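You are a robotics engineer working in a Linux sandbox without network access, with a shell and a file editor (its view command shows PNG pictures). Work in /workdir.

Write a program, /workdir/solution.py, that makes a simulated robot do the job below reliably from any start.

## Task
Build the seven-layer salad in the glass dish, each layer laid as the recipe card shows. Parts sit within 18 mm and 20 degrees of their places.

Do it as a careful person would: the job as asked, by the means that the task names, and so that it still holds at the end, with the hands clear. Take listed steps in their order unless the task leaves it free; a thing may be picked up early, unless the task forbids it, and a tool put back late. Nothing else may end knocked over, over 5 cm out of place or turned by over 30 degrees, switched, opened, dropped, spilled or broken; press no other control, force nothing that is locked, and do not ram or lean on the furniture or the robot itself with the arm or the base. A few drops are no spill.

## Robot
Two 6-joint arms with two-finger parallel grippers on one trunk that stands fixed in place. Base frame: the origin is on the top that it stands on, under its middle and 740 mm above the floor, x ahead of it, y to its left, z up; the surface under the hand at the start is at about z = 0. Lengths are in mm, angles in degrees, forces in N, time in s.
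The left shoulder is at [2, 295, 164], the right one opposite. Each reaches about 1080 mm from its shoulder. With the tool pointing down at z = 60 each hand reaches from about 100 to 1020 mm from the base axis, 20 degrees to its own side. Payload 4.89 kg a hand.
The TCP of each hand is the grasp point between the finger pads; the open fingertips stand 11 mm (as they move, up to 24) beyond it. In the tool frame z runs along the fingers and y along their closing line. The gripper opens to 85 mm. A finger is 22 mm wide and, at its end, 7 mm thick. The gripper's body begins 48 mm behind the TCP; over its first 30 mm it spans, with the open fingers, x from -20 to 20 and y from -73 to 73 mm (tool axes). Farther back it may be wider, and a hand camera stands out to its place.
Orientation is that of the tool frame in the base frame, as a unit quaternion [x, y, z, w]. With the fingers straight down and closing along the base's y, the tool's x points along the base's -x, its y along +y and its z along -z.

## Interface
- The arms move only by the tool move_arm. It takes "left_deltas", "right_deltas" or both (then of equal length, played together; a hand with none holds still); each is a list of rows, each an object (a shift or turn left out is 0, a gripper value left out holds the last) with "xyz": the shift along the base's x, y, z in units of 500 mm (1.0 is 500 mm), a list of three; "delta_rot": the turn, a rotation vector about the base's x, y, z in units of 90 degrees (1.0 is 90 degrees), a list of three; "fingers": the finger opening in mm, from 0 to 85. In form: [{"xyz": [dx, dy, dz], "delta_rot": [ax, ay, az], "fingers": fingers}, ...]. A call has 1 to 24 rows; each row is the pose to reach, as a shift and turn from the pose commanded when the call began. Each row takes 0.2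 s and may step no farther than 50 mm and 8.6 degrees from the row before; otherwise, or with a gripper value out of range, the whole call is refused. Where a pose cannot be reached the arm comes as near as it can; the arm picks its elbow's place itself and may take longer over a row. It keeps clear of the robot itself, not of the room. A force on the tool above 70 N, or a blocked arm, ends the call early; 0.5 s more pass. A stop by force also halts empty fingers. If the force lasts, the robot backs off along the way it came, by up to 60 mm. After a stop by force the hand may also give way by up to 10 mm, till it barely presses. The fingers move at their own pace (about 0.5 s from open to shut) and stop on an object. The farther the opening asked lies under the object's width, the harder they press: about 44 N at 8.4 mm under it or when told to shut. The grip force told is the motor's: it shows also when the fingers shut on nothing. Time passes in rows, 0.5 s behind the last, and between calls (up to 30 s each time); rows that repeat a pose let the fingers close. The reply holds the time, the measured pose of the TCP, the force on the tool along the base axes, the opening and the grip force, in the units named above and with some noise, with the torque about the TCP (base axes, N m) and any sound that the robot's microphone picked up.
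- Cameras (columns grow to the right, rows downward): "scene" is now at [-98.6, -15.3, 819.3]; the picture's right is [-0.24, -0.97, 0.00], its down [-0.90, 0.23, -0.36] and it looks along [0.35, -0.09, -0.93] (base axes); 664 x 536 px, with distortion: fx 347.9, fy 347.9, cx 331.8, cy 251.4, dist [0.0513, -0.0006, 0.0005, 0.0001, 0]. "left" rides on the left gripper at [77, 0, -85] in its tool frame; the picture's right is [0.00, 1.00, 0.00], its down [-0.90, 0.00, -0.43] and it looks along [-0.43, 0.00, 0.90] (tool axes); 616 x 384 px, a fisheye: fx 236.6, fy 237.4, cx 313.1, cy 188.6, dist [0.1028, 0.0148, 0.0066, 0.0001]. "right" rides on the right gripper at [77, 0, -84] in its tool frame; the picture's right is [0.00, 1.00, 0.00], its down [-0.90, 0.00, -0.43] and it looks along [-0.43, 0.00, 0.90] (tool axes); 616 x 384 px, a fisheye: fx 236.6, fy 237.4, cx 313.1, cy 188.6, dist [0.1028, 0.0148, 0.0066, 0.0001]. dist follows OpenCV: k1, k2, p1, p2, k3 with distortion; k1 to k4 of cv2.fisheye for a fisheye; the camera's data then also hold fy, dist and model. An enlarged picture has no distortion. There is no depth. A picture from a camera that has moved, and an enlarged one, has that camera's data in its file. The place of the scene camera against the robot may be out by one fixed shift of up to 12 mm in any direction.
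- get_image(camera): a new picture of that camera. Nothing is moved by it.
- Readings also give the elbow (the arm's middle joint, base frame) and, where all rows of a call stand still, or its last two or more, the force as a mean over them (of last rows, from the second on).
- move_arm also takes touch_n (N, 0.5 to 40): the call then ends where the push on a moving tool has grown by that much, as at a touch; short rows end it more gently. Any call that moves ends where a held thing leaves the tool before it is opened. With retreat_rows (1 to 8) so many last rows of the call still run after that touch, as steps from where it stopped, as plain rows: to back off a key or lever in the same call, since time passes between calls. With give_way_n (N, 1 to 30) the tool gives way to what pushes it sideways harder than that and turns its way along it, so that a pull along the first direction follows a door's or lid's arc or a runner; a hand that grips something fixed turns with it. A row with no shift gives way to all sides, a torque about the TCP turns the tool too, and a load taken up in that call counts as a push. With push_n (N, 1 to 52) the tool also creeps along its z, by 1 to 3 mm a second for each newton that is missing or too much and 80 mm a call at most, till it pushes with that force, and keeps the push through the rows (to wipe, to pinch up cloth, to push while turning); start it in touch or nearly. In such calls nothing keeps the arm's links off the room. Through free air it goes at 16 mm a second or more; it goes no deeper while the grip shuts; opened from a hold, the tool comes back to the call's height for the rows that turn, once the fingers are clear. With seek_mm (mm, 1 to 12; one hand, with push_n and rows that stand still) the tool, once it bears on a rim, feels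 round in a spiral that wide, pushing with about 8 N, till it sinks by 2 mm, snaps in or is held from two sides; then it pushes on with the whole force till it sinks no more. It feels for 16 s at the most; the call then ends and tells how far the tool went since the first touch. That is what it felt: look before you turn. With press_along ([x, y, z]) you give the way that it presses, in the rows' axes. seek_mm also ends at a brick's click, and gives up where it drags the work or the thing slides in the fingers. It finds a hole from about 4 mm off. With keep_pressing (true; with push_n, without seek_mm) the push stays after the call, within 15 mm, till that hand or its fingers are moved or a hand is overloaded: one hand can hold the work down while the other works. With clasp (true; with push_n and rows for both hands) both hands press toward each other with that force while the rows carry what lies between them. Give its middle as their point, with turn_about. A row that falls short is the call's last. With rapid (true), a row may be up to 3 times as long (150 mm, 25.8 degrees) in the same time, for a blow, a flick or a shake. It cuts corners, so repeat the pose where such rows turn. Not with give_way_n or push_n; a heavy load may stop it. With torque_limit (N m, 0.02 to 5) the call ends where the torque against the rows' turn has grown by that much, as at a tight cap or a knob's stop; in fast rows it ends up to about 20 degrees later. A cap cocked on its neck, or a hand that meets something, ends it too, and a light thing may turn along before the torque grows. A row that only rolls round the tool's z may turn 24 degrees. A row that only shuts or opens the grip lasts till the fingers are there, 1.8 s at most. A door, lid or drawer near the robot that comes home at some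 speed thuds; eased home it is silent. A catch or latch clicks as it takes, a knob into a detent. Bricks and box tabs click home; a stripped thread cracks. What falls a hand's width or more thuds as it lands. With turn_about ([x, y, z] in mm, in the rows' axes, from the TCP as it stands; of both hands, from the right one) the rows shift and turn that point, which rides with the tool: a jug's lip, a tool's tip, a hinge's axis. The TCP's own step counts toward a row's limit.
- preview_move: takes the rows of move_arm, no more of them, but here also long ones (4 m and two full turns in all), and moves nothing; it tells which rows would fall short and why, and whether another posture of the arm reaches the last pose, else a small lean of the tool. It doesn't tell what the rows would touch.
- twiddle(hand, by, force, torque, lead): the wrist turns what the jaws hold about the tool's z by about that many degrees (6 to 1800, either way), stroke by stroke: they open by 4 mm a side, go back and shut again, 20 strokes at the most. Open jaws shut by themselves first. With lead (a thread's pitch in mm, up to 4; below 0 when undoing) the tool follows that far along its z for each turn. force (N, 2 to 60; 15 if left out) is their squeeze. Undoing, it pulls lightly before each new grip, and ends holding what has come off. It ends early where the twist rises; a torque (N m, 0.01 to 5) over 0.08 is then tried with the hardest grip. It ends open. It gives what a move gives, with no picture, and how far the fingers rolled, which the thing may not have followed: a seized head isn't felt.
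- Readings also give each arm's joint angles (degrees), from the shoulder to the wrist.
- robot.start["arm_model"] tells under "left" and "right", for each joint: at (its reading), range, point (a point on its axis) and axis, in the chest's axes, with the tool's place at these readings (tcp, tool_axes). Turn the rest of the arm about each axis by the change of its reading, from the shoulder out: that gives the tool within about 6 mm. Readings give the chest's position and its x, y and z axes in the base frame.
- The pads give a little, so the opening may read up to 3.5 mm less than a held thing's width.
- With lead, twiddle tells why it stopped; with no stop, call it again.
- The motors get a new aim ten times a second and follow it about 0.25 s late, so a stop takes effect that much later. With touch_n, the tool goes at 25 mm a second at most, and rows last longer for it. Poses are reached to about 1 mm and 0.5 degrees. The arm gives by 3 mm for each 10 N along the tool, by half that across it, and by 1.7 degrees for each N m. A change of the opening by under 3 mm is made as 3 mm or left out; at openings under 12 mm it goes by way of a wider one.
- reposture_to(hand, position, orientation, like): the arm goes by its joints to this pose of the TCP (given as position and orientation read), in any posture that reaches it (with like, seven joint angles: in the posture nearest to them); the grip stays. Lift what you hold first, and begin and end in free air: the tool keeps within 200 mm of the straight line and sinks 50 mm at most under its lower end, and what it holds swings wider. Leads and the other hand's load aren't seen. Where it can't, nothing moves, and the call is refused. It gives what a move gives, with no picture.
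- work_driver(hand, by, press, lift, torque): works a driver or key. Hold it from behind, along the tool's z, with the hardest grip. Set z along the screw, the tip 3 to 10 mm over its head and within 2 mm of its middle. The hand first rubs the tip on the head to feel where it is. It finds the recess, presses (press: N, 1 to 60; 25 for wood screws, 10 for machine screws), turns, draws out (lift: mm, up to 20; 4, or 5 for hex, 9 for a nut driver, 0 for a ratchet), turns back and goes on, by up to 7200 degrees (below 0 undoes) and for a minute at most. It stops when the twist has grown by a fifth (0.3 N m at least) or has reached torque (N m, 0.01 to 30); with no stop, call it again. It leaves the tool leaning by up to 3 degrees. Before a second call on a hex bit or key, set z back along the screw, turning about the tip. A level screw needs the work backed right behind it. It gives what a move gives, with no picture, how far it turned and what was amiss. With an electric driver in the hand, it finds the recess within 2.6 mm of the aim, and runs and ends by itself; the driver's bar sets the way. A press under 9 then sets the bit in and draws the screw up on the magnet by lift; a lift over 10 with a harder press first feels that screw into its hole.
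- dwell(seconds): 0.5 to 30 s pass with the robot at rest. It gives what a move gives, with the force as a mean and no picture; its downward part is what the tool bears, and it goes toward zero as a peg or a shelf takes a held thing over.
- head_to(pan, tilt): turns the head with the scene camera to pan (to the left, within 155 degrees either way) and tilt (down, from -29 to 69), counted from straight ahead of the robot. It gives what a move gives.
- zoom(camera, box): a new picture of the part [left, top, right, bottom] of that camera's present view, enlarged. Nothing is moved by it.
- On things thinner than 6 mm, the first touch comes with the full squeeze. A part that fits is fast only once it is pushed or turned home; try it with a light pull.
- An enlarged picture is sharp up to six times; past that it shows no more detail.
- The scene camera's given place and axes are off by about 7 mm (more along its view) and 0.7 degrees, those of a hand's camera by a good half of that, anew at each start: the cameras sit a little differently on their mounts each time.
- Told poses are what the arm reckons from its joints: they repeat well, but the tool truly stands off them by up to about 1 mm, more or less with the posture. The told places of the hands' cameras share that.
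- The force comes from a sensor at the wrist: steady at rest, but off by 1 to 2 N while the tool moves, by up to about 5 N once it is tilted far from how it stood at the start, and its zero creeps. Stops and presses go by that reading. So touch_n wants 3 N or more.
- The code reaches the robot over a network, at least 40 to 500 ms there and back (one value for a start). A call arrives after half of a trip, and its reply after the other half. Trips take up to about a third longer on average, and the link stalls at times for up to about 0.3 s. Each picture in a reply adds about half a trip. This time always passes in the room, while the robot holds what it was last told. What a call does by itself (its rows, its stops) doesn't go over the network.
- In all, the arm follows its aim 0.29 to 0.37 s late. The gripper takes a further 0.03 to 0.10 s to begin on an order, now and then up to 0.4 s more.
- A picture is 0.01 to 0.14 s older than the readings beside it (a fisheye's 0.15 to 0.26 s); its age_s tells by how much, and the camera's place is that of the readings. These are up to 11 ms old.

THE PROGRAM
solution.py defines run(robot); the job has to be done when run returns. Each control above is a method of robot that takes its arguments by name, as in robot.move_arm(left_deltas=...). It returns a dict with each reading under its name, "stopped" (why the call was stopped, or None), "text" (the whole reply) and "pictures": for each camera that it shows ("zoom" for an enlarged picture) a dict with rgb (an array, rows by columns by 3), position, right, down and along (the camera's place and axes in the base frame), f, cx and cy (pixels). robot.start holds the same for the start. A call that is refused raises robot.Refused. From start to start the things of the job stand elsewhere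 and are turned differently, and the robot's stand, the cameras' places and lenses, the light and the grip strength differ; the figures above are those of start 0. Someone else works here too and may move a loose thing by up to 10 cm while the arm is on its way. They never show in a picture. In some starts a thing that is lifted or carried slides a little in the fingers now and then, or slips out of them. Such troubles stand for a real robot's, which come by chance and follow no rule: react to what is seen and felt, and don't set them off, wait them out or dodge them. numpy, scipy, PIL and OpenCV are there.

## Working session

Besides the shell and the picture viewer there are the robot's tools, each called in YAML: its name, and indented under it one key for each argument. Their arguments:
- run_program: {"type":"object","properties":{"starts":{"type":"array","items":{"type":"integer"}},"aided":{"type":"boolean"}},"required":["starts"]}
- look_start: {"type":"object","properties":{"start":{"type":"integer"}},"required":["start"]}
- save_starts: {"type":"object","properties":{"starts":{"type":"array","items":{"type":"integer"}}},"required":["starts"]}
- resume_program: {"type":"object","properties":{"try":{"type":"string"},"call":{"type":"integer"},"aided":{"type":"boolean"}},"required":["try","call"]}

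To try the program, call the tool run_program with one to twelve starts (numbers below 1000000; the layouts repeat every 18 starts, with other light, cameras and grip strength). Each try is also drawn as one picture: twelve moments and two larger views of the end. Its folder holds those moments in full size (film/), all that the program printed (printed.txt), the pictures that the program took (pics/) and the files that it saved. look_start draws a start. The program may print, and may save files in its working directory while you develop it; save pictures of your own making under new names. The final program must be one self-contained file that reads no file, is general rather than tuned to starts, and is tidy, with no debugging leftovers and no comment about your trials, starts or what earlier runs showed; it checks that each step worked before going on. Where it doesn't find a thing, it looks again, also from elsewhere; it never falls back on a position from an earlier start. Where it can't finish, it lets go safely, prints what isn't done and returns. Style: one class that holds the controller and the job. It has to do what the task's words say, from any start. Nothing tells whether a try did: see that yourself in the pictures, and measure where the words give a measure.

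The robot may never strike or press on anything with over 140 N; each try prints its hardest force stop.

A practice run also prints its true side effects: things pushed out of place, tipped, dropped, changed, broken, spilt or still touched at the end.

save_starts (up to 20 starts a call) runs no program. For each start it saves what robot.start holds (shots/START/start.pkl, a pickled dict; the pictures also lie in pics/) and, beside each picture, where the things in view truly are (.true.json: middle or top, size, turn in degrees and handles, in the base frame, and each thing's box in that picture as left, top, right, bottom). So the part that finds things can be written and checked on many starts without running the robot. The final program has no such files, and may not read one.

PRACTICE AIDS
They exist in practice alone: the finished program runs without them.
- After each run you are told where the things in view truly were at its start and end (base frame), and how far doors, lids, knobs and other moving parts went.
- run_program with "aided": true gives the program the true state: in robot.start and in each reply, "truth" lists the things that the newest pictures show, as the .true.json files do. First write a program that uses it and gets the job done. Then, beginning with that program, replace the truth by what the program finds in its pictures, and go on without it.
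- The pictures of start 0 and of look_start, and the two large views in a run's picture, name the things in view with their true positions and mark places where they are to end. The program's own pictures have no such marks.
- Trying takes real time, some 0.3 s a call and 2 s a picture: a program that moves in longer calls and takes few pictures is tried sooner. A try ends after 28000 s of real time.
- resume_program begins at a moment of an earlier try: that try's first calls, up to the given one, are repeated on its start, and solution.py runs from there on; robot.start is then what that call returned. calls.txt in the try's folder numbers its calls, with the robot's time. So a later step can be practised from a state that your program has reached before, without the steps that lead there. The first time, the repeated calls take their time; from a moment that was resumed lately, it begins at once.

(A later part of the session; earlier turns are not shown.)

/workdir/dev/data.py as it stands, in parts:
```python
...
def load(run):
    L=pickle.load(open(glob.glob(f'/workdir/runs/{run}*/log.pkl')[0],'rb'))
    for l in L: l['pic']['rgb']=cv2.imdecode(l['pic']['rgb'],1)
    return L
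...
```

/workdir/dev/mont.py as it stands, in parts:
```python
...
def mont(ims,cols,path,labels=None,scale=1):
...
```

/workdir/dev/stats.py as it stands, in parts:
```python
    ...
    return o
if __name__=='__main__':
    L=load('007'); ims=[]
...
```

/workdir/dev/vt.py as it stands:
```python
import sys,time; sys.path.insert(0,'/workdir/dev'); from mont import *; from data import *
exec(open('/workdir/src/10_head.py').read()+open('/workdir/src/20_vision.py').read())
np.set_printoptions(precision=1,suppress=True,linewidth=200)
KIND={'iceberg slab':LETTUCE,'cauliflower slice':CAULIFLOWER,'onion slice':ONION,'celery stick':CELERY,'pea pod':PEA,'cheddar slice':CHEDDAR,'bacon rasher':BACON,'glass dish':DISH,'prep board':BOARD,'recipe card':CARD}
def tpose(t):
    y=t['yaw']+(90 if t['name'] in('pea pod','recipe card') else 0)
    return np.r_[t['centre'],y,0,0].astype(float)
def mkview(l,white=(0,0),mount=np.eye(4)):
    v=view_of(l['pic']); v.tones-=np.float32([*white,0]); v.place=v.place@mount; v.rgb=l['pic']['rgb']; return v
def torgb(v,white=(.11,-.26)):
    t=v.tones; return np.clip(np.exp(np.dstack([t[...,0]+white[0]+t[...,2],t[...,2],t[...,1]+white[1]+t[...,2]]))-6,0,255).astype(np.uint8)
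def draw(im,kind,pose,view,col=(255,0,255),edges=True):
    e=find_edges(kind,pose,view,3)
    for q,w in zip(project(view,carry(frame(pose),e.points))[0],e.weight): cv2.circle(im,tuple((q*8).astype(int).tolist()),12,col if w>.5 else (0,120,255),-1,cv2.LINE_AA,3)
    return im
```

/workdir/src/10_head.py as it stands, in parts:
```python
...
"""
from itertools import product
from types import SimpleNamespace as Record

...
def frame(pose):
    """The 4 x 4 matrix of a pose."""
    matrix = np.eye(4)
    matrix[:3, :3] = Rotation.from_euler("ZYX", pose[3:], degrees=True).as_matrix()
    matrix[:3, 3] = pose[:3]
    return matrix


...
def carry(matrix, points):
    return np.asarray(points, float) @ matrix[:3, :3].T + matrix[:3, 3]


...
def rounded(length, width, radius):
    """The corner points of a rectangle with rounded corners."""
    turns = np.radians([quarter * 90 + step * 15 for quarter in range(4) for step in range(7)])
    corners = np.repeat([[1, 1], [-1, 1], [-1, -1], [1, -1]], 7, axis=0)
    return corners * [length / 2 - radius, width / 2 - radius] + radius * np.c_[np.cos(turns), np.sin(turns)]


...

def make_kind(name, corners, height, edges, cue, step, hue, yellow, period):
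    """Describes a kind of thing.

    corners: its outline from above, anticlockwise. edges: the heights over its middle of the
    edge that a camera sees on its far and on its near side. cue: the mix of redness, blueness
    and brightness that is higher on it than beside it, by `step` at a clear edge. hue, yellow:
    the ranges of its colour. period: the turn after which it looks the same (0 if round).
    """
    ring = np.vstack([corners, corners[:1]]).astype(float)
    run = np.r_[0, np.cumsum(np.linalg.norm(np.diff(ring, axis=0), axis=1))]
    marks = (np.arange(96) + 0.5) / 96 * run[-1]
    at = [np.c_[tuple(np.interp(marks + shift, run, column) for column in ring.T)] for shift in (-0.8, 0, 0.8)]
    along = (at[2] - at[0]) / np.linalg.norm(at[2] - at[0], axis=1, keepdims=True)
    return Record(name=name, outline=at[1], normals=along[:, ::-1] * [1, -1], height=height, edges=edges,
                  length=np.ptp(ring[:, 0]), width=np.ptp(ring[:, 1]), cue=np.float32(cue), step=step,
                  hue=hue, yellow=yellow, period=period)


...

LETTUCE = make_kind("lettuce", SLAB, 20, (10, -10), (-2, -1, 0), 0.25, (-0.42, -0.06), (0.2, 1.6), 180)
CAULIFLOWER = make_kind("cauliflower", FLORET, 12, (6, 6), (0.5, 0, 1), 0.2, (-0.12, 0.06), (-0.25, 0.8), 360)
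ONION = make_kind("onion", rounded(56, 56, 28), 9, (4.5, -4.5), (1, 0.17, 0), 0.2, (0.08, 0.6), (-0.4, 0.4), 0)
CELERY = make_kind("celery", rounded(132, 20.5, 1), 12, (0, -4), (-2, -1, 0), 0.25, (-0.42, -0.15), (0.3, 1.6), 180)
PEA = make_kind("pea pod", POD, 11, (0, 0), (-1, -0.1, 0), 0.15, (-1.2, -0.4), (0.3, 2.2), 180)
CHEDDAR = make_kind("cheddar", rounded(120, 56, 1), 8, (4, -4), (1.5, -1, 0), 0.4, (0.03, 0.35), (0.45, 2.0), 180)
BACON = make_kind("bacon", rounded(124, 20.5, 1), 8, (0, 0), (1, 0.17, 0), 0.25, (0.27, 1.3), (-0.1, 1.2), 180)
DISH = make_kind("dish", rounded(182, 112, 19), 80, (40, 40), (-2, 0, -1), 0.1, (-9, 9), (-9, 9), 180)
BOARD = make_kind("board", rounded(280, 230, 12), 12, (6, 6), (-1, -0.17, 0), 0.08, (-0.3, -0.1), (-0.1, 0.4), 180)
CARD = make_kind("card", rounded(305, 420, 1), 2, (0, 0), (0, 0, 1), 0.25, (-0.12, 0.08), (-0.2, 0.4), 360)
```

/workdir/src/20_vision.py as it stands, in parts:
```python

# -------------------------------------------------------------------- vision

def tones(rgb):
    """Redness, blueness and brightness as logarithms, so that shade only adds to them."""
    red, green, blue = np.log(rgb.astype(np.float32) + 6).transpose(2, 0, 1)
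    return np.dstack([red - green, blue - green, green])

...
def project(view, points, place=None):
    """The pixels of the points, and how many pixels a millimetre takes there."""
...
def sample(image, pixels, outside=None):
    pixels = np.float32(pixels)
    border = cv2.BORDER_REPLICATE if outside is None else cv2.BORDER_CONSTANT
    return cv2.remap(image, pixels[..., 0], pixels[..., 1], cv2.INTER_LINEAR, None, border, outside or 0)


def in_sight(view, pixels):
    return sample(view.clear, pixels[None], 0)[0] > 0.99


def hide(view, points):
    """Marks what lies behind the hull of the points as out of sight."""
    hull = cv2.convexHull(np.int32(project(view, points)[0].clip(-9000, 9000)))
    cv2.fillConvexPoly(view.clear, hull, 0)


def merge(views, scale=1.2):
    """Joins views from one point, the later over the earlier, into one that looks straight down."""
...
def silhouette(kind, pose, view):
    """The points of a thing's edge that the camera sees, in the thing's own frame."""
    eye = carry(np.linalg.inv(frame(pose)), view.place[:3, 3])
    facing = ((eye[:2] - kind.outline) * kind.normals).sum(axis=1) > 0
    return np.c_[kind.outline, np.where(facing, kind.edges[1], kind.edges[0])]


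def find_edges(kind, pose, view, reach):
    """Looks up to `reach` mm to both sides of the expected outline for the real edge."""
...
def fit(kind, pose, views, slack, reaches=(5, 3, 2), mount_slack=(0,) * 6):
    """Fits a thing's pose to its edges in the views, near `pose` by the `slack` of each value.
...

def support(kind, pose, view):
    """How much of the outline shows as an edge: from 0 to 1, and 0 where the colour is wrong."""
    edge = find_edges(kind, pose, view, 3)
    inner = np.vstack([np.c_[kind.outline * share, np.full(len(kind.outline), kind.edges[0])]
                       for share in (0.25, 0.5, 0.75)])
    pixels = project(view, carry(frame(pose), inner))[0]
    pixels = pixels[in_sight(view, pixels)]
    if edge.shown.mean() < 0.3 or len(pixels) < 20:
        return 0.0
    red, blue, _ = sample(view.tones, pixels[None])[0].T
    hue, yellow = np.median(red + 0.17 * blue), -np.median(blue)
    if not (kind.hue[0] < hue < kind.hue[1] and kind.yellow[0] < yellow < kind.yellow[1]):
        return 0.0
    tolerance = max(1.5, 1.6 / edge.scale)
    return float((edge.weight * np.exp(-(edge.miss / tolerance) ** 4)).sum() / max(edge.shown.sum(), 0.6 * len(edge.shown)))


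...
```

View /workdir/tmp/a.png

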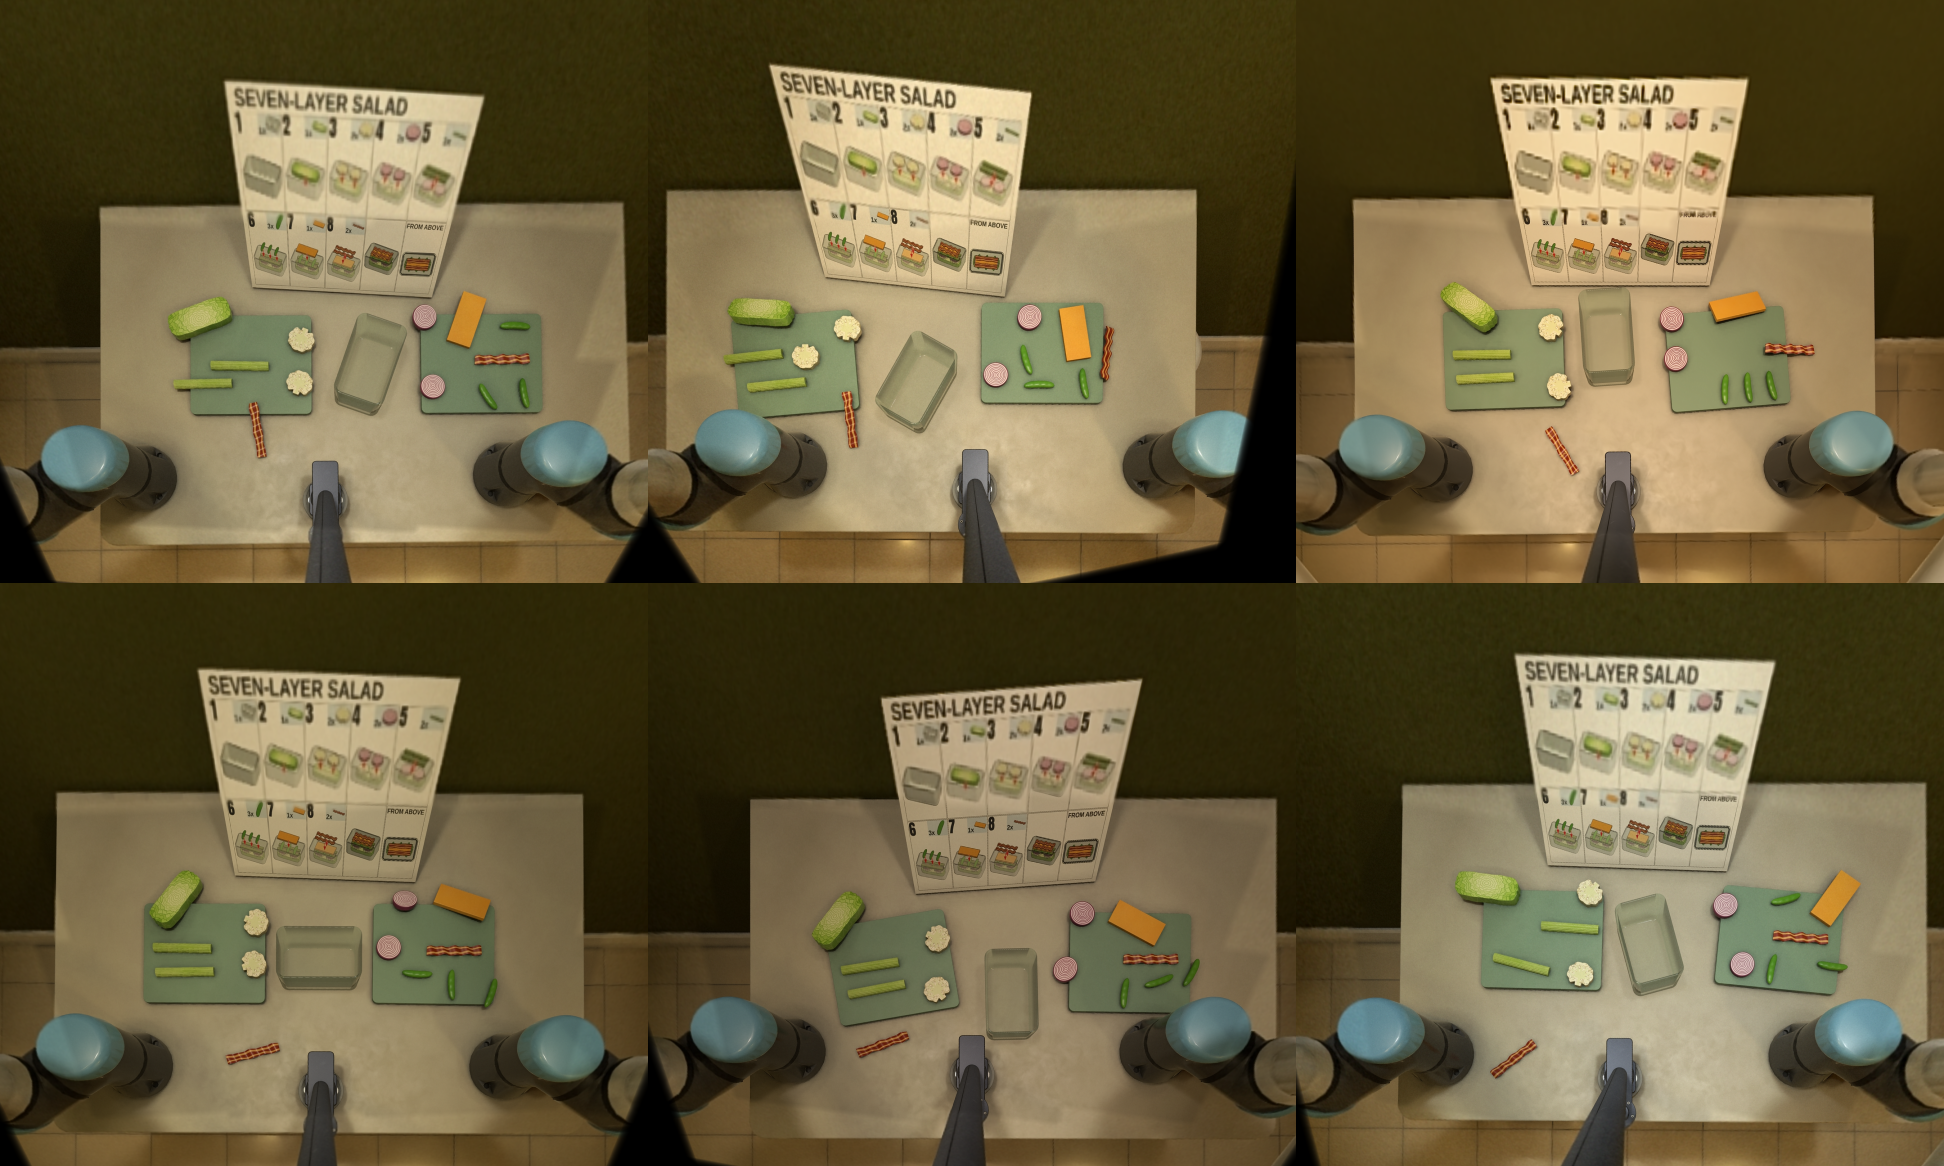

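```bash
cd /workdir; python3 - <<'E'
s=open('src/20_vision.py').read()
s=s[:s.index('def support(')]+'''def coloured(kind, shades):
    """Where the tones are those of the kind."""
    hue, yellow = shades[..., 0] + 0.17 * shades[..., 1], -shades[..., 1]
    return (kind.hue[0] < hue) & (hue < kind.hue[1]) & (kind.yellow[0] < yellow) & (yellow < kind.yellow[1])


def support(kind, pose, view):
    """How much of the outline shows as an edge: from 0 to 1, and 0 where the colour is wrong."""
    edge = find_edges(kind, pose, view, 3)
    pixels = project(view, carry(frame(pose), kind.face))[0]
    pixels = pixels[in_sight(view, pixels)]
    if len(pixels) < 20 or not coloured(kind, np.median(sample(view.tones, pixels[None])[0], axis=0)):
        return 0.0
    on_edge = edge.weight * np.exp(-(edge.miss / max(1.5, 1.6 / edge.scale)) ** 4)
    return float(on_edge.sum() / max(edge.shown.sum(), 0.6 * len(edge.shown)))


def search(kind, view, pose, radius, cell, swing, count):
    """Slides and turns the outline round `pose` on a grid; gives the likeliest poses."""
    size = np.hypot(kind.length, kind.width) / 2
    half = min(swing, kind.period / 2)
    turns = np.linspace(-half, half, 2 * int(np.ceil(half / np.degrees(2 * cell / size))) + 1)
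    inner, margin = int(radius / cell), int(size / cell) + 4
    axis = np.arange(-inner - margin, inner + margin + 1) * cell
    grid = np.dstack(np.meshgrid(axis + pose[0], axis + pose[1], indexing="ij"))
    smooth = cv2.GaussianBlur(view.tones, (0, 0), max(0.7, 0.45 * cell * project(view, pose[:3])[1]))

    @cache
    def plan_at(level):
        pixels = project(view, np.dstack([grid, np.full(grid.shape[:2], level)]))[0]
        return sample(smooth, pixels), sample(view.clear, pixels, 0)

    @cache
    def edge_map(level, heading):
        shades, clear = plan_at(level)
        slope_x, slope_y = np.gradient(shades @ kind.cue * 2 / kind.step)
        cos, sin = np.float32([np.cos(heading * np.pi / 12), np.sin(heading * np.pi / 12)])
        falling = -(slope_x * cos + slope_y * sin) - np.abs(slope_y * cos - slope_x * sin)
        falling = np.sqrt(falling.clip(0, 1.5)) * clear
        return 0.3 * falling + 0.7 * cv2.dilate(falling, np.ones((3, 3)))

    def under(image, point):
        row, column = np.rint((point[:2] - pose[:2]) / cell).astype(int) + margin
        return image[row:row + 2 * inner + 1, column:column + 2 * inner + 1]

    shades, clear = plan_at(pose[2] + kind.edges[0])
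    colour = coloured(kind, cv2.GaussianBlur(shades, (0, 0), 2 / cell)) * clear
    best, best_turn = np.zeros((2, 2 * inner + 1, 2 * inner + 1), np.float32)
    for turn in turns:
        turned = pose + [0, 0, 0, turn, 0, 0]
        normals = kind.normals @ frame(turned)[:2, :2].T
        headings = np.rint(np.arctan2(normals[:, 1], normals[:, 0]) * 12 / np.pi).astype(int) % 24
        score = sum(under(edge_map(round(point[2] / 3) * 3, heading), point) for point, heading
                    in zip(carry(frame(turned), silhouette(kind, turned, view)), headings)) / len(headings)
        face = carry(frame(turned), kind.face[::9])
        score *= np.minimum(1, sum(under(colour, point) for point in face) / (0.6 * len(face)))
        best_turn[score > best] = turn
        best = np.maximum(best, score)
    poses = []
    while len(poses) < count and best.max() > 0.2:
        row, column = np.unravel_index(best.argmax(), best.shape)
        poses.append(pose + [(row - inner) * cell, (column - inner) * cell, 0, best_turn[row, column], 0, 0])
        taken = (carry(frame(poses[-1]), kind.face)[:, :2] - pose[:2]) / cell + inner
        cv2.fillConvexPoly(best, cv2.convexHull(np.int32(np.rint(taken[:, ::-1]))), 0)
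    return poses


def detect(kind, view, guess, radius, count=1, swing=180):
    """Up to `count` things of a kind round the guess, the clearest first."""
    cell = np.clip(radius / 50, 1.5, 2.5) * (2 if kind in (BOARD, CARD) else 1)
    poses = [fit(kind, pose, [view], kind.slack, (3 * cell, 4, 2.5))
             for pose in search(kind, view, guess, radius, cell, swing, count + 3)]
    view, found = copied(view), []
    while poses and len(found) < count:
        scores = [support(kind, pose, view) for pose in poses]
        if max(scores) < SEEN:
            break
        found.append(Record(kind=kind, pose=poses.pop(np.argmax(scores)), score=max(scores)))
        hide(view, shell(kind, found[-1].pose, 3))
    return found
'''
s=s.replace('''def hide(view''','''def copied(view):
    """The same view with a mask of its own."""
    return Record(**{**vars(view), "clear": view.clear.copy()})


def hide(view''')
open('src/20_vision.py','w').write(s)
s=open('src/10_head.py').read()
s=s.replace("from itertools import product\n","from functools import cache\nfrom itertools import product\n")
s=s.replace('''    return Record(name=name, outline=at[1], normals=along[:, ::-1] * [1, -1], height=height, edges=edges,
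                  length=np.ptp(ring[:, 0]), width=np.ptp(ring[:, 1]), cue=np.float32(cue), step=step,
                  hue=hue, yellow=yellow, period=period)
''','''    face = np.vstack([np.c_[at[1] * share, np.full(96, edges[0])] for share in (0.25, 0.5, 0.75)])
    return Record(name=name, outline=at[1], normals=along[:, ::-1] * [1, -1], face=face, height=height, edges=edges,
                  length=np.ptp(ring[:, 0]), width=np.ptp(ring[:, 1]), cue=np.float32(cue), step=step, hue=hue,
                  yellow=yellow, period=period, slack=np.array([20, 20, 0, 20 if period else 0, *tilts], float))


def shell(kind, pose, margin=0.0):
    """Points round a thing's top and bottom face, `margin` mm outside of it."""
    ring = kind.outline + margin * kind.normals
    return carry(frame(pose), np.vstack([np.c_[ring, np.full(96, side * kind.height / 2)] for side in (1, -1)]))
''')
s=s.replace("hue, yellow, period):","hue, yellow, period, tilts):")
s=s.replace("(0 if round).\n","(0 if round).\n    tilts: how far its pitch and its roll are expected to vary.\n")
for k,t in dict(LETTUCE='(8, 8)',CAULIFLOWER='(8, 8)',ONION='(8, 8)',CELERY='(5, 0)',PEA='(5, 0)',CHEDDAR='(8, 8)',BACON='(5, 8)',DISH='(0, 0)',BOARD='(0, 0)',CARD='(2, 0)').items():
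    i=s.index(k+' = make_kind'); j=s.index('\n',i); s=s[:j-1]+', '+t+s[j-1:]
s+='\nSEEN = 0.35  # the share of its outline that must show for a thing to count as seen\n'
open('src/10_head.py','w').write(s)
E
cd dev; cat > t2.py <<'E'
from vt import *
import os,json
def white(v):
    X=np.stack(np.meshgrid(np.arange(0,600,8.),np.arange(-500,500,8.),[0.]),-1).reshape(-1,3)
    px=project(v,X)[0]; t=sample(v.tones,px[None])[0][in_sight(v,px)]
    t=t[t[:,2]>np.percentile(t[:,2],60)]
    return np.median(t[:,:2],0)
def survey(v,extra=1):
    out={}; v=copied(v)
    out['card']=detect(CARD,v,np.array([560,0,133,0,-60,0.]),250,1,25)
    for c in out['card']: hide(v,shell(CARD,c.pose,3))
    out['board']=detect(BOARD,v,np.array([250,0,6,0,0,0.]),560,2+extra)
    for k,n in ((LETTUCE,1),(CAULIFLOWER,2),(ONION,2),(CELERY,2),(PEA,3),(CHEDDAR,1),(BACON,2)):
        out[k.name]=detect(k,v,np.array([250,0,k.height/2+9,0,0,0.]),640,n+extra)
    for c in out['board'][:2]: hide(v,shell(BOARD,c.pose,4))
    out['dish']=detect(DISH,v,np.array([280,0,40,0,0,0.]),300,1+extra)
    return out
def report(tag,out,T):
    s=f'{tag:5}'
    for name,k in KIND.items():
        tp=[tpose(t) for t in T if t['name']==name]; r=[]
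        for f in out[k.name]:
            d=min([np.linalg.norm((f.pose-q)[:2]) for q in tp]+[999])
            r.append(('' if d<22 else '!')+f'{f.score*100:.0f}')
        s+=f" {k.name[:4]} "+'/'.join(r)
    print(s)
if __name__=='__main__':
    for d in sorted(glob.glob('/workdir/runs/009*')):
        L=load(os.path.basename(d)); m=merge([mkview(l) for l in L[::-1]]); w=white(m); m.tones-=np.float32([*w,0]); t0=time.time()
        o=survey(m); report(d[-4:],o,sum([l['truth'] for l in L],[])); print('   ',w*100,round(time.time()-t0),o['card'][0].pose,o['dish'][0].pose)
E
python3 t2.py
```

```text
1008  lett 91 caul 100/100/!38 onio 100/79 cele 95/94/!50 pea  74/74/71/!55 ched 99 baco 89/77 dish 66 boar !49/!41 card !63
    [  8.6 -24.8] 6 [544.2 -48.  133.   -3.2 -63.2   0. ] [277.7 -97.   40.  -19.1   0.    0. ]
1009  lett 97/!39 caul 100/99/!41 onio 99/95 cele 94/87/!57 pea  82/80/80 ched 98/!42 baco 85/61 dish 70 boar !86/!54 card !79
    [  9.9 -25.6] 6 [557.  125.7 133.   -6.2 -63.3   0. ] [238.7 118.   40.  -29.6   0.    0. ]
1010  lett 82 caul 99/97 onio 91/91 cele 98/94/!52 pea  86/84/81 ched 88 baco 87/70 dish 49 boar !51/!51 card !40
    [ 15.6 -29. ] 6 [571.9  -0.7 133.   -0.1 -54.8   0. ] [336.1  29.2  40.    3.9   0.    0. ]
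1011  lett !91 caul !100/!100/!40 onio !100/!74 cele !96/!95/!48 pea  !83/!82/!81/!69 ched !95 baco !88/!78 dish !57 boar !60/!51 card !68
    [ 10.1 -29.1] 6 [536.4  -6.3 133.   -2.2 -63.2   0. ] [256.9  10.2  40.  -90.3   0.    0. ]
1012  lett 91 caul 100/100 onio 98/97 cele 99/98/!51 pea  88/86/82/!56 ched 97 baco 86/79 dish 73 boar !52/!45 card !71
    [ 12.2 -25.7] 6 [515.1 -73.5 133.    4.  -63.7   0. ] [175.8 -82.8  40.    1.2   0.    0. ]
1013  lett 91 caul 100/99/!38 onio 98/91 cele 94/94/!48 pea  87/85/85 ched 100/!40 baco 83/73 dish 78 boar !63/!49 card !64
    [  4.6 -17.8] 6 [558.3 -44.8 133.   -1.8 -64.8   0. ] [282.2 -62.   40.   15.5   0.    0. ]
```

```bash
cd /workdir/dev; cat > v1.py <<'E'
from t2 import *
M=[]
for s in range(1008,1014):
    L=load(f'009_start{s}'); m=merge([mkview(l) for l in L[::-1]]); m.tones-=np.float32([*white(m),0]); M.append(m)
for Ln,W,p in ((297,420,-63.3),(293,414,-65),(293,420,-65),(297,414,-63.3),(297,426,-63.3),(305,420,-60),(288,408,-67)):
    K=make_kind("card", rounded(Ln, W, 1), 2, (0, 0), (0, 0, 1), 0.25, (-0.12, 0.08), (-0.2, 0.4), 360,(0,0)); CARD=K
    import vt; vt.CARD=K
    r=[detect(K,m,np.array([560,0,133,0,p,0.]),250,1,25) for m in M]; print(Ln,W,p,[(round(x[0].score*100),round(x[0].pose[0])) if x else 0 for x in r])
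for e in ((6,6),(6,-6),(5,-3)):
  for Ln,W in ((280,230),(278,228),(282,232)):
    K=make_kind("board", rounded(Ln, W, 12), 12, e, (-1, -0.17, 0), 0.08, (-0.3, -0.1), (-0.1, 0.4), 180,(0,0)); vt.BOARD=K
    print(e,Ln,[[round(x.score*100) for x in detect(K,m,np.array([250,0,6,0,0,0.]),560,2)] for m in M])
m=M[0]; im=torgb(m)
for b in detect(K,m,np.array([250,0,6,0,0,0.]),560,2): draw(im,K,b.pose,m)
cv2.imwrite('/workdir/tmp/a.png',im[700:1300,400:1550,::-1])
E
python3 v1.py
```

```text
297 420 -63.3 [(50, 549), (72, 563), (50, 557), (62, 542), (71, 520), (50, 564)]
293 414 -65 [(36, 554), (53, 568), (41, 563), 0, (59, 507), (46, 568)]
293 420 -65 [(42, 554), (59, 568), 0, (45, 547), (40, 675), (42, 568)]
297 414 -63.3 [(60, 549), (54, 563), (46, 558), (59, 532), (61, 511), (58, 564)]
297 426 -63.3 [(50, 549), (55, 564), (52, 557), (54, 542), (61, 520), (38, 564)]
305 420 -60 [(50, 549), (40, 556), (48, 566), (57, 541), (53, 521), (43, 566)]
288 408 -67 [(46, 530), (56, 542), 0, (47, 522), (57, 501), (36, 574)]
(6, 6) 280 [[49, 41], [86, 54], [51, 51], [60, 51], [52, 45], [63, 49]]
(6, 6) 278 [[73, 71], [72, 68], [52, 51], [85, 75], [70, 68], [83, 51]]
(6, 6) 282 [[49, 42], [68, 42], [50, 50], [50, 49], [49, 43], [47, 36]]
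(6, -6) 280 [[49, 41], [56], [50, 50], [50, 50], [50, 43], [51]]
(6, -6) 278 [[54, 50], [71, 41], [51, 50], [53, 51], [48, 40], [61, 52]]
(6, -6) 282 [[49], [55], [49, 47], [51, 49], [49, 44], [47]]
(5, -3) 280 [[50, 44], [62, 39], [51, 50], [51, 50], [49, 43], [51, 36]]
(5, -3) 278 [[56, 48], [94, 55], [52, 51], [68, 63], [50, 44], [63, 51]]
(5, -3) 282 [[50], [52], [51, 50], [51, 50], [50, 43], [47]]
```

View /workdir/tmp/a.png

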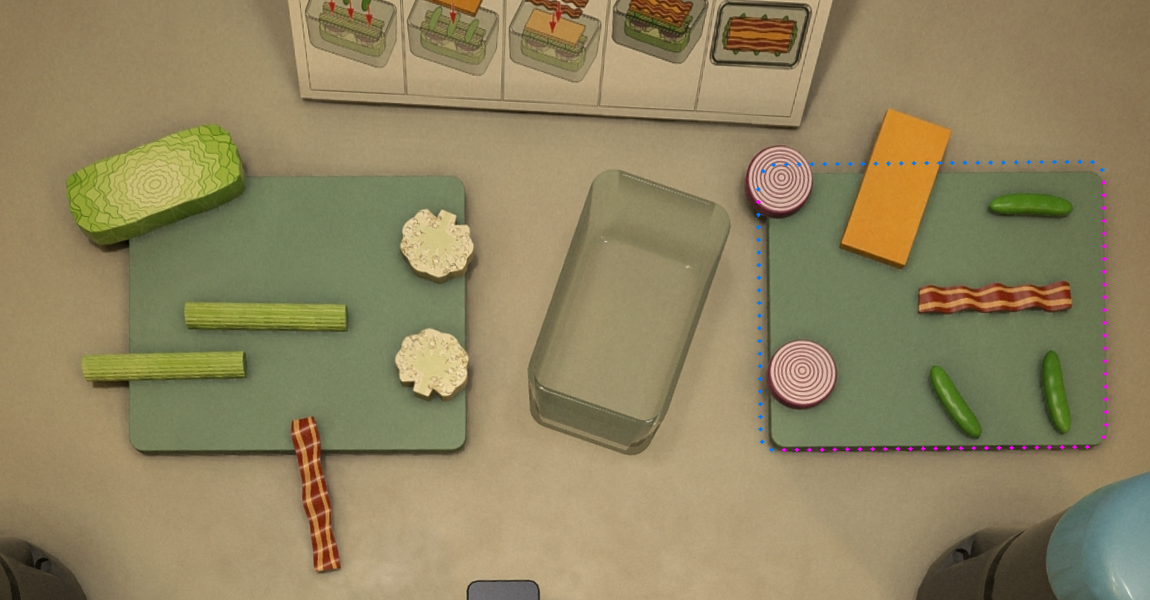

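```bash
cd /workdir; sed -i 's/np.array(\[20, 20, 0, 20 if period/np.array([20, 20, 10, 20 if period/; s/rounded(305, 420, 1)/rounded(297, 420, 1)/' src/10_head.py; sed -i 's/(3 \* cell, 4, 2.5))/(3 * cell, 2.5 * cell, 4, 2.5))/' src/20_vision.py; cd dev; sed -i 's/133,0,-60,0/133,0,-63.3,0/; s/d<22/d<36/' t2.py; python3 t2.py
```

```text
1008  lett 93 caul 100/100/!38 onio 100/82 cele 95/93/!51 pea  79/77/76/!58 ched 100 baco 89/77 dish 84/!36 boar !81/!77 card !73
    [  8.6 -24.8] 6 [551.9 -44.6 127.6  -3.5 -57.7   0. ] [284.4 -98.5  29.2 -19.1   0.    0. ]
1009  lett 98/!39 caul 100/99 onio 100/99 cele 94/86/!56 pea  84/83/79 ched 100/!42 baco 85/61 dish 71 boar !90/!70 card !85
    [  9.9 -25.6] 6 [558.6 125.8 134.1  -6.2 -58.6   0. ] [233.3 116.8  48.9 -29.7   0.    0. ]
1010  lett 95 caul 100/100 onio 99/98 cele 98/94/!51 pea  88/87/83 ched 98 baco 88/70 dish 81 boar !85/!76 card !72
    [ 15.6 -29. ] 6 [573.7  -0.4 118.8  -0.1 -58.1   0. ] [351.   28.7  19.1   4.    0.    0. ]
1011  lett 91/!39 caul 100/100 onio 100/79 cele 96/94/!46 pea  85/84/83/!72 ched 98 baco 87/78 dish 72 boar !85/!75 card !79
    [ 10.1 -29.1] 6 [541.   -3.7 131.1  -2.2 -58.1   0. ] [261.1  11.   32.2 -90.2   0.    0. ]
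1012  lett 91 caul 100/100 onio 100/96 cele 99/98/!51 pea  87/87/84/!56 ched 100 baco 85/80 dish 89 boar !84/!71 card !80
    [ 12.2 -25.7] 6 [520.7 -71.4 129.8   4.  -58.5   0. ] [180.6 -84.2  29.7   1.2   0.    0. ]
1013  lett 95 caul 100/99/!39 onio 100/95 cele 94/94/!53 pea  89/87/85 ched 100/!40 baco 82/74 dish 81 boar !84/!83 card !76
    [  4.6 -17.8] 6 [570.  -40.4 125.5  -1.8 -57.3   0. ] [288.2 -62.5  30.5  15.1   0.    0. ]
```

```bash
cd /workdir; grep -o '"name": "recipe card"[^}]*' shots/0/pics/000_scene.true.json | head -2; python3 -c "
import json
print([t for t in json.load(open('/workdir/shots/0/pics/000_scene.true.json'))['things'] if t['name'] in('recipe card','glass dish','onion slice')])"
cat > src/10_head.py <<'E'
"""Builds the seven-layer salad in the glass dish, as the recipe card shows it.

A pose is (x, y, z, yaw, pitch, roll) in mm and degrees. A piece's x axis is its
long way. A hand's frame has z against the fingers, y along their closing line
and the camera on its -x side, so that a pose with no turn points straight down.
"""
from functools import cache
from itertools import product
from types import SimpleNamespace as Record

import cv2
import numpy as np
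from scipy.optimize import least_squares
from scipy.spatial.transform import Rotation


# ------------------------------------------------------------------ geometry

def at(x=0.0, y=0.0, z=0.0, yaw=0.0, pitch=0.0, roll=0.0):
    return np.array([x, y, z, yaw, pitch, roll], float)


def frame(pose):
    """The 4 x 4 matrix of a pose."""
    matrix = np.eye(4)
    matrix[:3, :3] = Rotation.from_euler("ZYX", pose[3:], degrees=True).as_matrix()
    matrix[:3, 3] = pose[:3]
    return matrix


def pose_of(matrix):
    return np.r_[matrix[:3, 3], Rotation.from_matrix(matrix[:3, :3]).as_euler("ZYX", degrees=True)]


def carry(matrix, points):
    return np.asarray(points, float) @ matrix[:3, :3].T + matrix[:3, 3]


def compose(*poses):
    """Each pose taken in the frame of the one before."""
    return pose_of(np.linalg.multi_dot([np.eye(4), *map(frame, poses)]))


def inverse(pose):
    return pose_of(np.linalg.inv(frame(pose)))


def wrap(angle, period=360):
    return (angle + period / 2) % period - period / 2


def tilt_of(pose):
    return np.degrees(np.arccos(np.clip(frame(pose)[2, 2], -1, 1)))


def apart(one, other):
    """The distance between two poses or points, seen from above."""
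    return np.hypot(one[0] - other[0], one[1] - other[1])


def path_through(way, step, turn):
    """Poses from the first of `way` through the others, at most `step` mm and `turn` degrees apart."""
    path = []
    for start, end in zip(way, way[1:]):
        yaw, pitch, roll = np.abs(end - start)[3:]
        count = np.ceil(max(np.linalg.norm((end - start)[:3]) / step, np.hypot(yaw + roll, pitch) / turn) - 0.02)
        path += list(np.linspace(start, end, int(count) + 1)[1:])
    return path or [way[-1]]


def round_about(corners, marks):
    """The points at the shares `marks` of the way round a polygon."""
    ring = np.vstack([corners, corners[:1]]).astype(float)
    run = np.r_[0, np.cumsum(np.linalg.norm(np.diff(ring, axis=0), axis=1))]
    return np.c_[tuple(np.interp(marks * run[-1], run, column) for column in ring.T)]


def rounded(length, width, radius):
    """The corner points of a rectangle with rounded corners."""
    turns = np.radians([quarter * 90 + step * 15 for quarter in range(4) for step in range(7)])
    corners = np.repeat([[1, 1], [-1, 1], [-1, -1], [1, -1]], 7, axis=0)
    return corners * [length / 2 - radius, width / 2 - radius] + radius * np.c_[np.cos(turns), np.sin(turns)]


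def mirrored(quarter):
    """A whole outline from its first quarter."""
    half = np.vstack([quarter, np.array(quarter)[::-1] * [-1, 1]])
    return np.vstack([half, -half])


# ------------------------------------------------------- things and the recipe

def make_kind(name, corners, height, period, tilts, edges, cue, step, hue=(-9, 9), yellow=(-9, 9)):
    """Describes a kind of thing.

    corners: its outline from above, anticlockwise. period: the turn after which it looks the
    same (0 if round). tilts: how far its pitch and roll are likely to vary. edges: the heights
    over its middle of the edge that a camera sees on its far and on its near side. cue: the mix
    of redness, blueness and brightness that is higher on it than beside it, by `step` at a clear
    edge. hue, yellow: the ranges of its colour, against that of the table.
    """
    before, outline, after = (round_about(corners, (np.arange(96) + share) / 96) for share in (0.25, 0.5, 0.75))
    normals = (after - before)[:, ::-1] * [1, -1] / np.linalg.norm(after - before, axis=1, keepdims=True)
    length, width = np.ptp(corners, axis=0)
    radius = ((length + width) / 2 - np.abs(corners).sum(axis=1).max()) / (2 - np.sqrt(2))
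    face = np.vstack([np.c_[outline * share, np.full(96, edges[0])] for share in (0.25, 0.5, 0.75)])
    return Record(name=name, outline=outline, normals=normals, face=face, length=length, width=width, height=height,
                  radius=min(radius, width / 2), period=period, slack=at(20, 20, 10, 20 if period else 0, *tilts),
                  edges=edges, cue=np.float32(cue), step=step, hue=hue, yellow=yellow)


FLORET = [(30, -4), (29.8, 1.5), (27, 6), (27, 12.5), (23, 18), (17.5, 21), (12, 25.3), (5, 27.4), (-2, 26),
          (-12.5, 25.8), (-17.8, 21.3), (-19.5, 18), (-27.5, 12.5), (-29, 6), (-28.2, 1), (-30, -4),
          (-29.3, -9.5), (-23, -15), (-21.3, -20.8), (-17.5, -23), (-7.8, -19.3), (-7, -27), (6.4, -27.2),
          (7.2, -19.3), (17, -22.7), (22.5, -20), (25, -12.5)]
SLAB = mirrored([(72.2, 0), (70.3, 5), (70.2, 13), (64.5, 21.5), (60, 24.8), (51, 27), (33, 28.6), (0, 28)])
POD = mirrored([(35, 0), (33, 3), (28, 5.6), (18, 7.1), (0, 7.5)])

LETTUCE = make_kind("lettuce", SLAB, 20, period=180, tilts=(8, 8), edges=(10, -10),
                    cue=(-2, -1, 0), step=0.25, hue=(-0.42, -0.06), yellow=(0.2, 1.6))
CAULIFLOWER = make_kind("cauliflower", FLORET, 12, period=360, tilts=(8, 8), edges=(6, 6),
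                        cue=(0.5, 0, 1), step=0.2, hue=(-0.12, 0.06), yellow=(-0.25, 0.8))
ONION = make_kind("onion", rounded(56, 56, 28), 9, period=0, tilts=(8, 8), edges=(4.5, -4.5),
                  cue=(1, 0.17, 0), step=0.2, hue=(0.08, 0.6), yellow=(-0.4, 0.4))
CELERY = make_kind("celery", rounded(132, 20.5, 1), 12, period=180, tilts=(5, 0), edges=(0, -4),
                   cue=(-2, -1, 0), step=0.25, hue=(-0.42, -0.15), yellow=(0.3, 1.6))
PEA = make_kind("pea pod", POD, 11, period=180, tilts=(5, 0), edges=(0, 0),
                cue=(-1, -0.1, 0), step=0.15, hue=(-1.2, -0.4), yellow=(0.3, 2.2))
CHEDDAR = make_kind("cheddar", rounded(120, 56, 1), 8, period=180, tilts=(8, 8), edges=(4, -4),
                    cue=(1.5, -1, 0), step=0.4, hue=(0.03, 0.35), yellow=(0.45, 2.0))
BACON = make_kind("bacon", rounded(124, 20.5, 1), 8, period=180, tilts=(5, 8), edges=(0, 0),
                  cue=(1, 0.17, 0), step=0.25, hue=(0.27, 1.3), yellow=(-0.1, 1.2))
DISH = make_kind("dish", rounded(182, 112, 19), 80, period=180, tilts=(0, 0), edges=(40, 40),
                 cue=(-2, 0, -1), step=0.1)
BOARD = make_kind("board", rounded(280, 230, 12), 12, period=180, tilts=(0, 0), edges=(6, 6),
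                  cue=(-1, -0.17, 0), step=0.08, hue=(-0.3, -0.1), yellow=(-0.1, 0.4))
CARD = make_kind("card", rounded(305, 420, 1), 2, period=360, tilts=(2, 0), edges=(0, 0),
                 cue=(0, 0, 1), step=0.25, hue=(-0.12, 0.08), yellow=(-0.2, 0.4))

# The layers from the bottom up, with the poses of their pieces in the dish's frame.
RECIPE = [(LETTUCE, [at(z=-24)]),
          (CAULIFLOWER, [at(x=-36, z=-8), at(x=36, z=-8)]),
          (ONION, [at(x=-36, z=2.5), at(x=36, z=2.5)]),
          (CELERY, [at(y=-18, z=13), at(y=18, z=13)]),
          (PEA, [at(x=x, z=24.5, yaw=90) for x in (-42, 42, 0)]),
          (CHEDDAR, [at(z=34)]),
          (BACON, [at(y=-18, z=42), at(y=18, z=42)])]


def shell(kind, pose, margin=0.0):
    """Points round a thing's top and bottom face, `margin` mm outside of it."""
    ring = kind.outline + margin * kind.normals
    return carry(frame(pose), np.vstack([np.c_[ring, np.full(96, side * kind.height / 2)] for side in (1, -1)]))


def distance(thing, points):
    """How far the points lie outside of a thing, or of the room under it; below 0 inside."""
    def outside(one, other):
        return np.hypot(one.clip(0), other.clip(0)) + np.maximum(one, other).clip(max=0)

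    kind, local = thing.kind, carry(np.linalg.inv(frame(thing.pose)), points)
    side = outside(*(np.abs(local[:, :2]) - [kind.length / 2, kind.width / 2] + kind.radius).T) - kind.radius
    top = local[:, 2] - kind.height / 2
    if kind is DISH:
        side -= 0.08 * top.clip(max=0)
        return np.minimum(outside(np.abs(side + 2.5) - 2.5, top), outside(side, top + 74))
    return outside(side, top) - (15 if kind is CARD else 0)


def clearance(points, things):
    """How near the points come to the table or to one of the things."""
    low, high = points.min(axis=0) - 30, points.max(axis=0) + 30
    near = [thing for thing in things if np.linalg.norm(thing.pose[:3] - thing.pose[:3].clip(low, high))
            < np.hypot(thing.kind.length, thing.kind.width) / 2 + thing.kind.height / 2]
    return min([points[:, 2].min(), 30] + [distance(thing, points).min() for thing in near])


# ----------------------------------------------------------------- the robot

SIDES = {"left": 1, "right": -1}
TOOL_AXES = np.diag([-1.0, 1.0, -1.0])  # the tool's axes in the hand's frame


def finger_reach(opening):
    """How far the fingertips stand beyond the TCP: they swing down as they close."""
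    return np.sqrt(57.5 ** 2 - (opening / 2 - 5.5) ** 2) - 33


@cache
def hand_parts(opening):
    """Points on the fingers' parts and the palm, then on the camera and the wrist, in the hand's frame."""
    def prism(back, front, corners, count):
        ring = np.vstack([corners, round_about(corners, np.arange(count) / count)])
        return np.vstack([np.c_[np.full(len(ring), x), ring] for x in np.linspace(back, front, 4)])

    tip = np.array([opening / 2, -finger_reach(opening)])
    finger = [prism(-11, 11, tip + [(0, 0), (7.5, 0), (7.5, 38), (0, 38)], 14),
              prism(-14, 14, tip + [(2, 38), (11, 33), (31, 47), (31, 57), (2, 52)], 16),
              prism(-20, 20, np.array([tip + (2, 44), tip + (31, 54), (63 + opening / 14, 62 + opening / 4), (13, 82)]), 24)]
    box = np.array([(-1, 0), (1, 0), (1, 1), (-1, 1)])
    return [*finger, *(part * [1, -1, 1] for part in finger), prism(-30, 30, box * (43, 70) + (0, 62), 24),
            prism(-110, -40, box * (28, 55) + (0, 66), 20), prism(-48, 48, box * (48, 170) + (0, 130), 16)]


def hand_points(opening):
    return np.vstack(hand_parts(round(opening)))


def from_base(hand, point):
    """The way from an arm's base axis to a point, seen from above."""
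    return point[:2] - [60, 420 * SIDES[hand]]


def heading(hand, pose):
    """The hand's yaw at which its last joint stands in the middle of its range."""
    x, y = from_base(hand, carry(frame(pose), (0, 0, 242)))
    return np.degrees(np.arctan2(y, x) + SIDES[hand] * np.arcsin(133 / max(np.hypot(x, y), 140)))


def unwound(hand, pose):
    """The same pose with the yaw that the last joint allows."""
    middle = heading(hand, pose)
    return np.r_[pose[:3], middle + wrap(pose[3] - middle), pose[4:]]


def may_reach(hand, pose):
    """A rough test that spares the robot poses that are plainly out of reach."""
    out = np.linalg.norm(from_base(hand, carry(frame(pose), (0, 0, 242))))
    return 245 < out < 910 and abs(wrap(pose[3] - heading(hand, pose))) < 168 and tilt_of(pose) < 55
E
python3 - <<'E'
s=open('/workdir/src/20_vision.py').read()
s=s.replace('''-- vision

def tones''','''-- vision

SEEN = 0.35  # the share of its outline that must show for a thing to count as seen


def tones''').replace("turned = pose + [0, 0, 0, turn, 0, 0]","turned = pose + at(yaw=turn)").replace("pose + [(row - inner) * cell, (column - inner) * cell, 0, best_turn[row, column], 0, 0]","pose + at((row - inner) * cell, (column - inner) * cell, yaw=best_turn[row, column])").replace("kind in (BOARD, CARD)","kind.width > 200")
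open('/workdir/src/20_vision.py','w').write(s)
E
cd dev; cat > v1.py <<'E'
from vt import *
L=load('007'); ims=[]
for i in (15,16,28,46,53,72):
    l=L[i]; v=mkview(l); h=l['cam']; H=np.eye(4); H[:3,:3]=Rotation.from_quat(l['last'][h+'_orientation']).as_matrix()@TOOL_AXES; H[:3,3]=l['last'][h+'_position']
    im=(255*(v.rgb/255)**.55).astype(np.uint8)
    for p in hand_parts(round(l['last'][h+'_width']))[:-2]:
        cv2.polylines(im,[cv2.convexHull(np.int32(project(v,carry(H,p))[0].clip(-9000,9000)))],True,(255,0,255))
    ims.append(im)
mont(ims,3,'/workdir/tmp/a.png',scale=.8)
d=Record(kind=DISH,pose=at(z=40))
for w in (56,63,70):
    print(w,[round(clearance(carry(frame(at(z=z)),hand_points(w)),[d]),1) for z in range(52,66,2)])
print([(k.name,round(k.radius)) for k in KIND.values()],len(hand_points(50)))
E
python3 v1.py
```

```text
"name": "recipe card", "centre": [587.0, -51.0, 133.0], "size": [420.0, 193.0, 265.0], "yaw": -94.0, "tilt": 0, "foot_top_z": [0.0, 265.0], "box": [171, 27, 364, 178]
[{'name': 'glass dish', 'centre': [295.0, -99.0, 40.0], 'size': [182.0, 112.0, 80.0], 'yaw': 160.0, 'tilt': 0, 'foot_top_z': [0.0, 80.0], 'box': [299, 177, 351, 256]}, {'name': 'onion slice', 'centre': [422.0, -232.0, 17.0], 'size': [57.0, 55.0, 9.0], 'yaw': 1.0, 'tilt': 0, 'foot_top_z': [12.0, 21.0], 'box': [352, 161, 372, 180]}, {'name': 'onion slice', 'centre': [261.0, -249.0, 17.0], 'size': [57.0, 55.0, 9.0], 'yaw': 60.0, 'tilt': 0, 'foot_top_z': [12.0, 21.0], 'box': [374, 210, 396, 231]}, {'name': 'recipe card', 'centre': [587.0, -51.0, 133.0], 'size': [420.0, 193.0, 265.0], 'yaw': -94.0, 'tilt': 0, 'foot_top_z': [0.0, 265.0], 'box': [171, 27, 364, 178]}]
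56 [np.float64(-2.5), np.float64(-2.4), np.float64(-1.0), np.float64(1.0), np.float64(2.4), np.float64(3.0), np.float64(4.5)]
63 [np.float64(-1.6), np.float64(-1.5), np.float64(-1.3), np.float64(-0.6), np.float64(1.4), np.float64(3.4), np.float64(4.1)]
70 [np.float64(-0.7), np.float64(-0.6), np.float64(-0.4), np.float64(-0.2), np.float64(0.2), np.float64(2.2), np.float64(4.2)]
[('lettuce', 25), ('cauliflower', 25), ('onion', 28), ('celery', 1), ('pea pod', 8), ('cheddar', 1), ('bacon', 1), ('dish', 19), ('board', 12), ('card', 1)] 824
```

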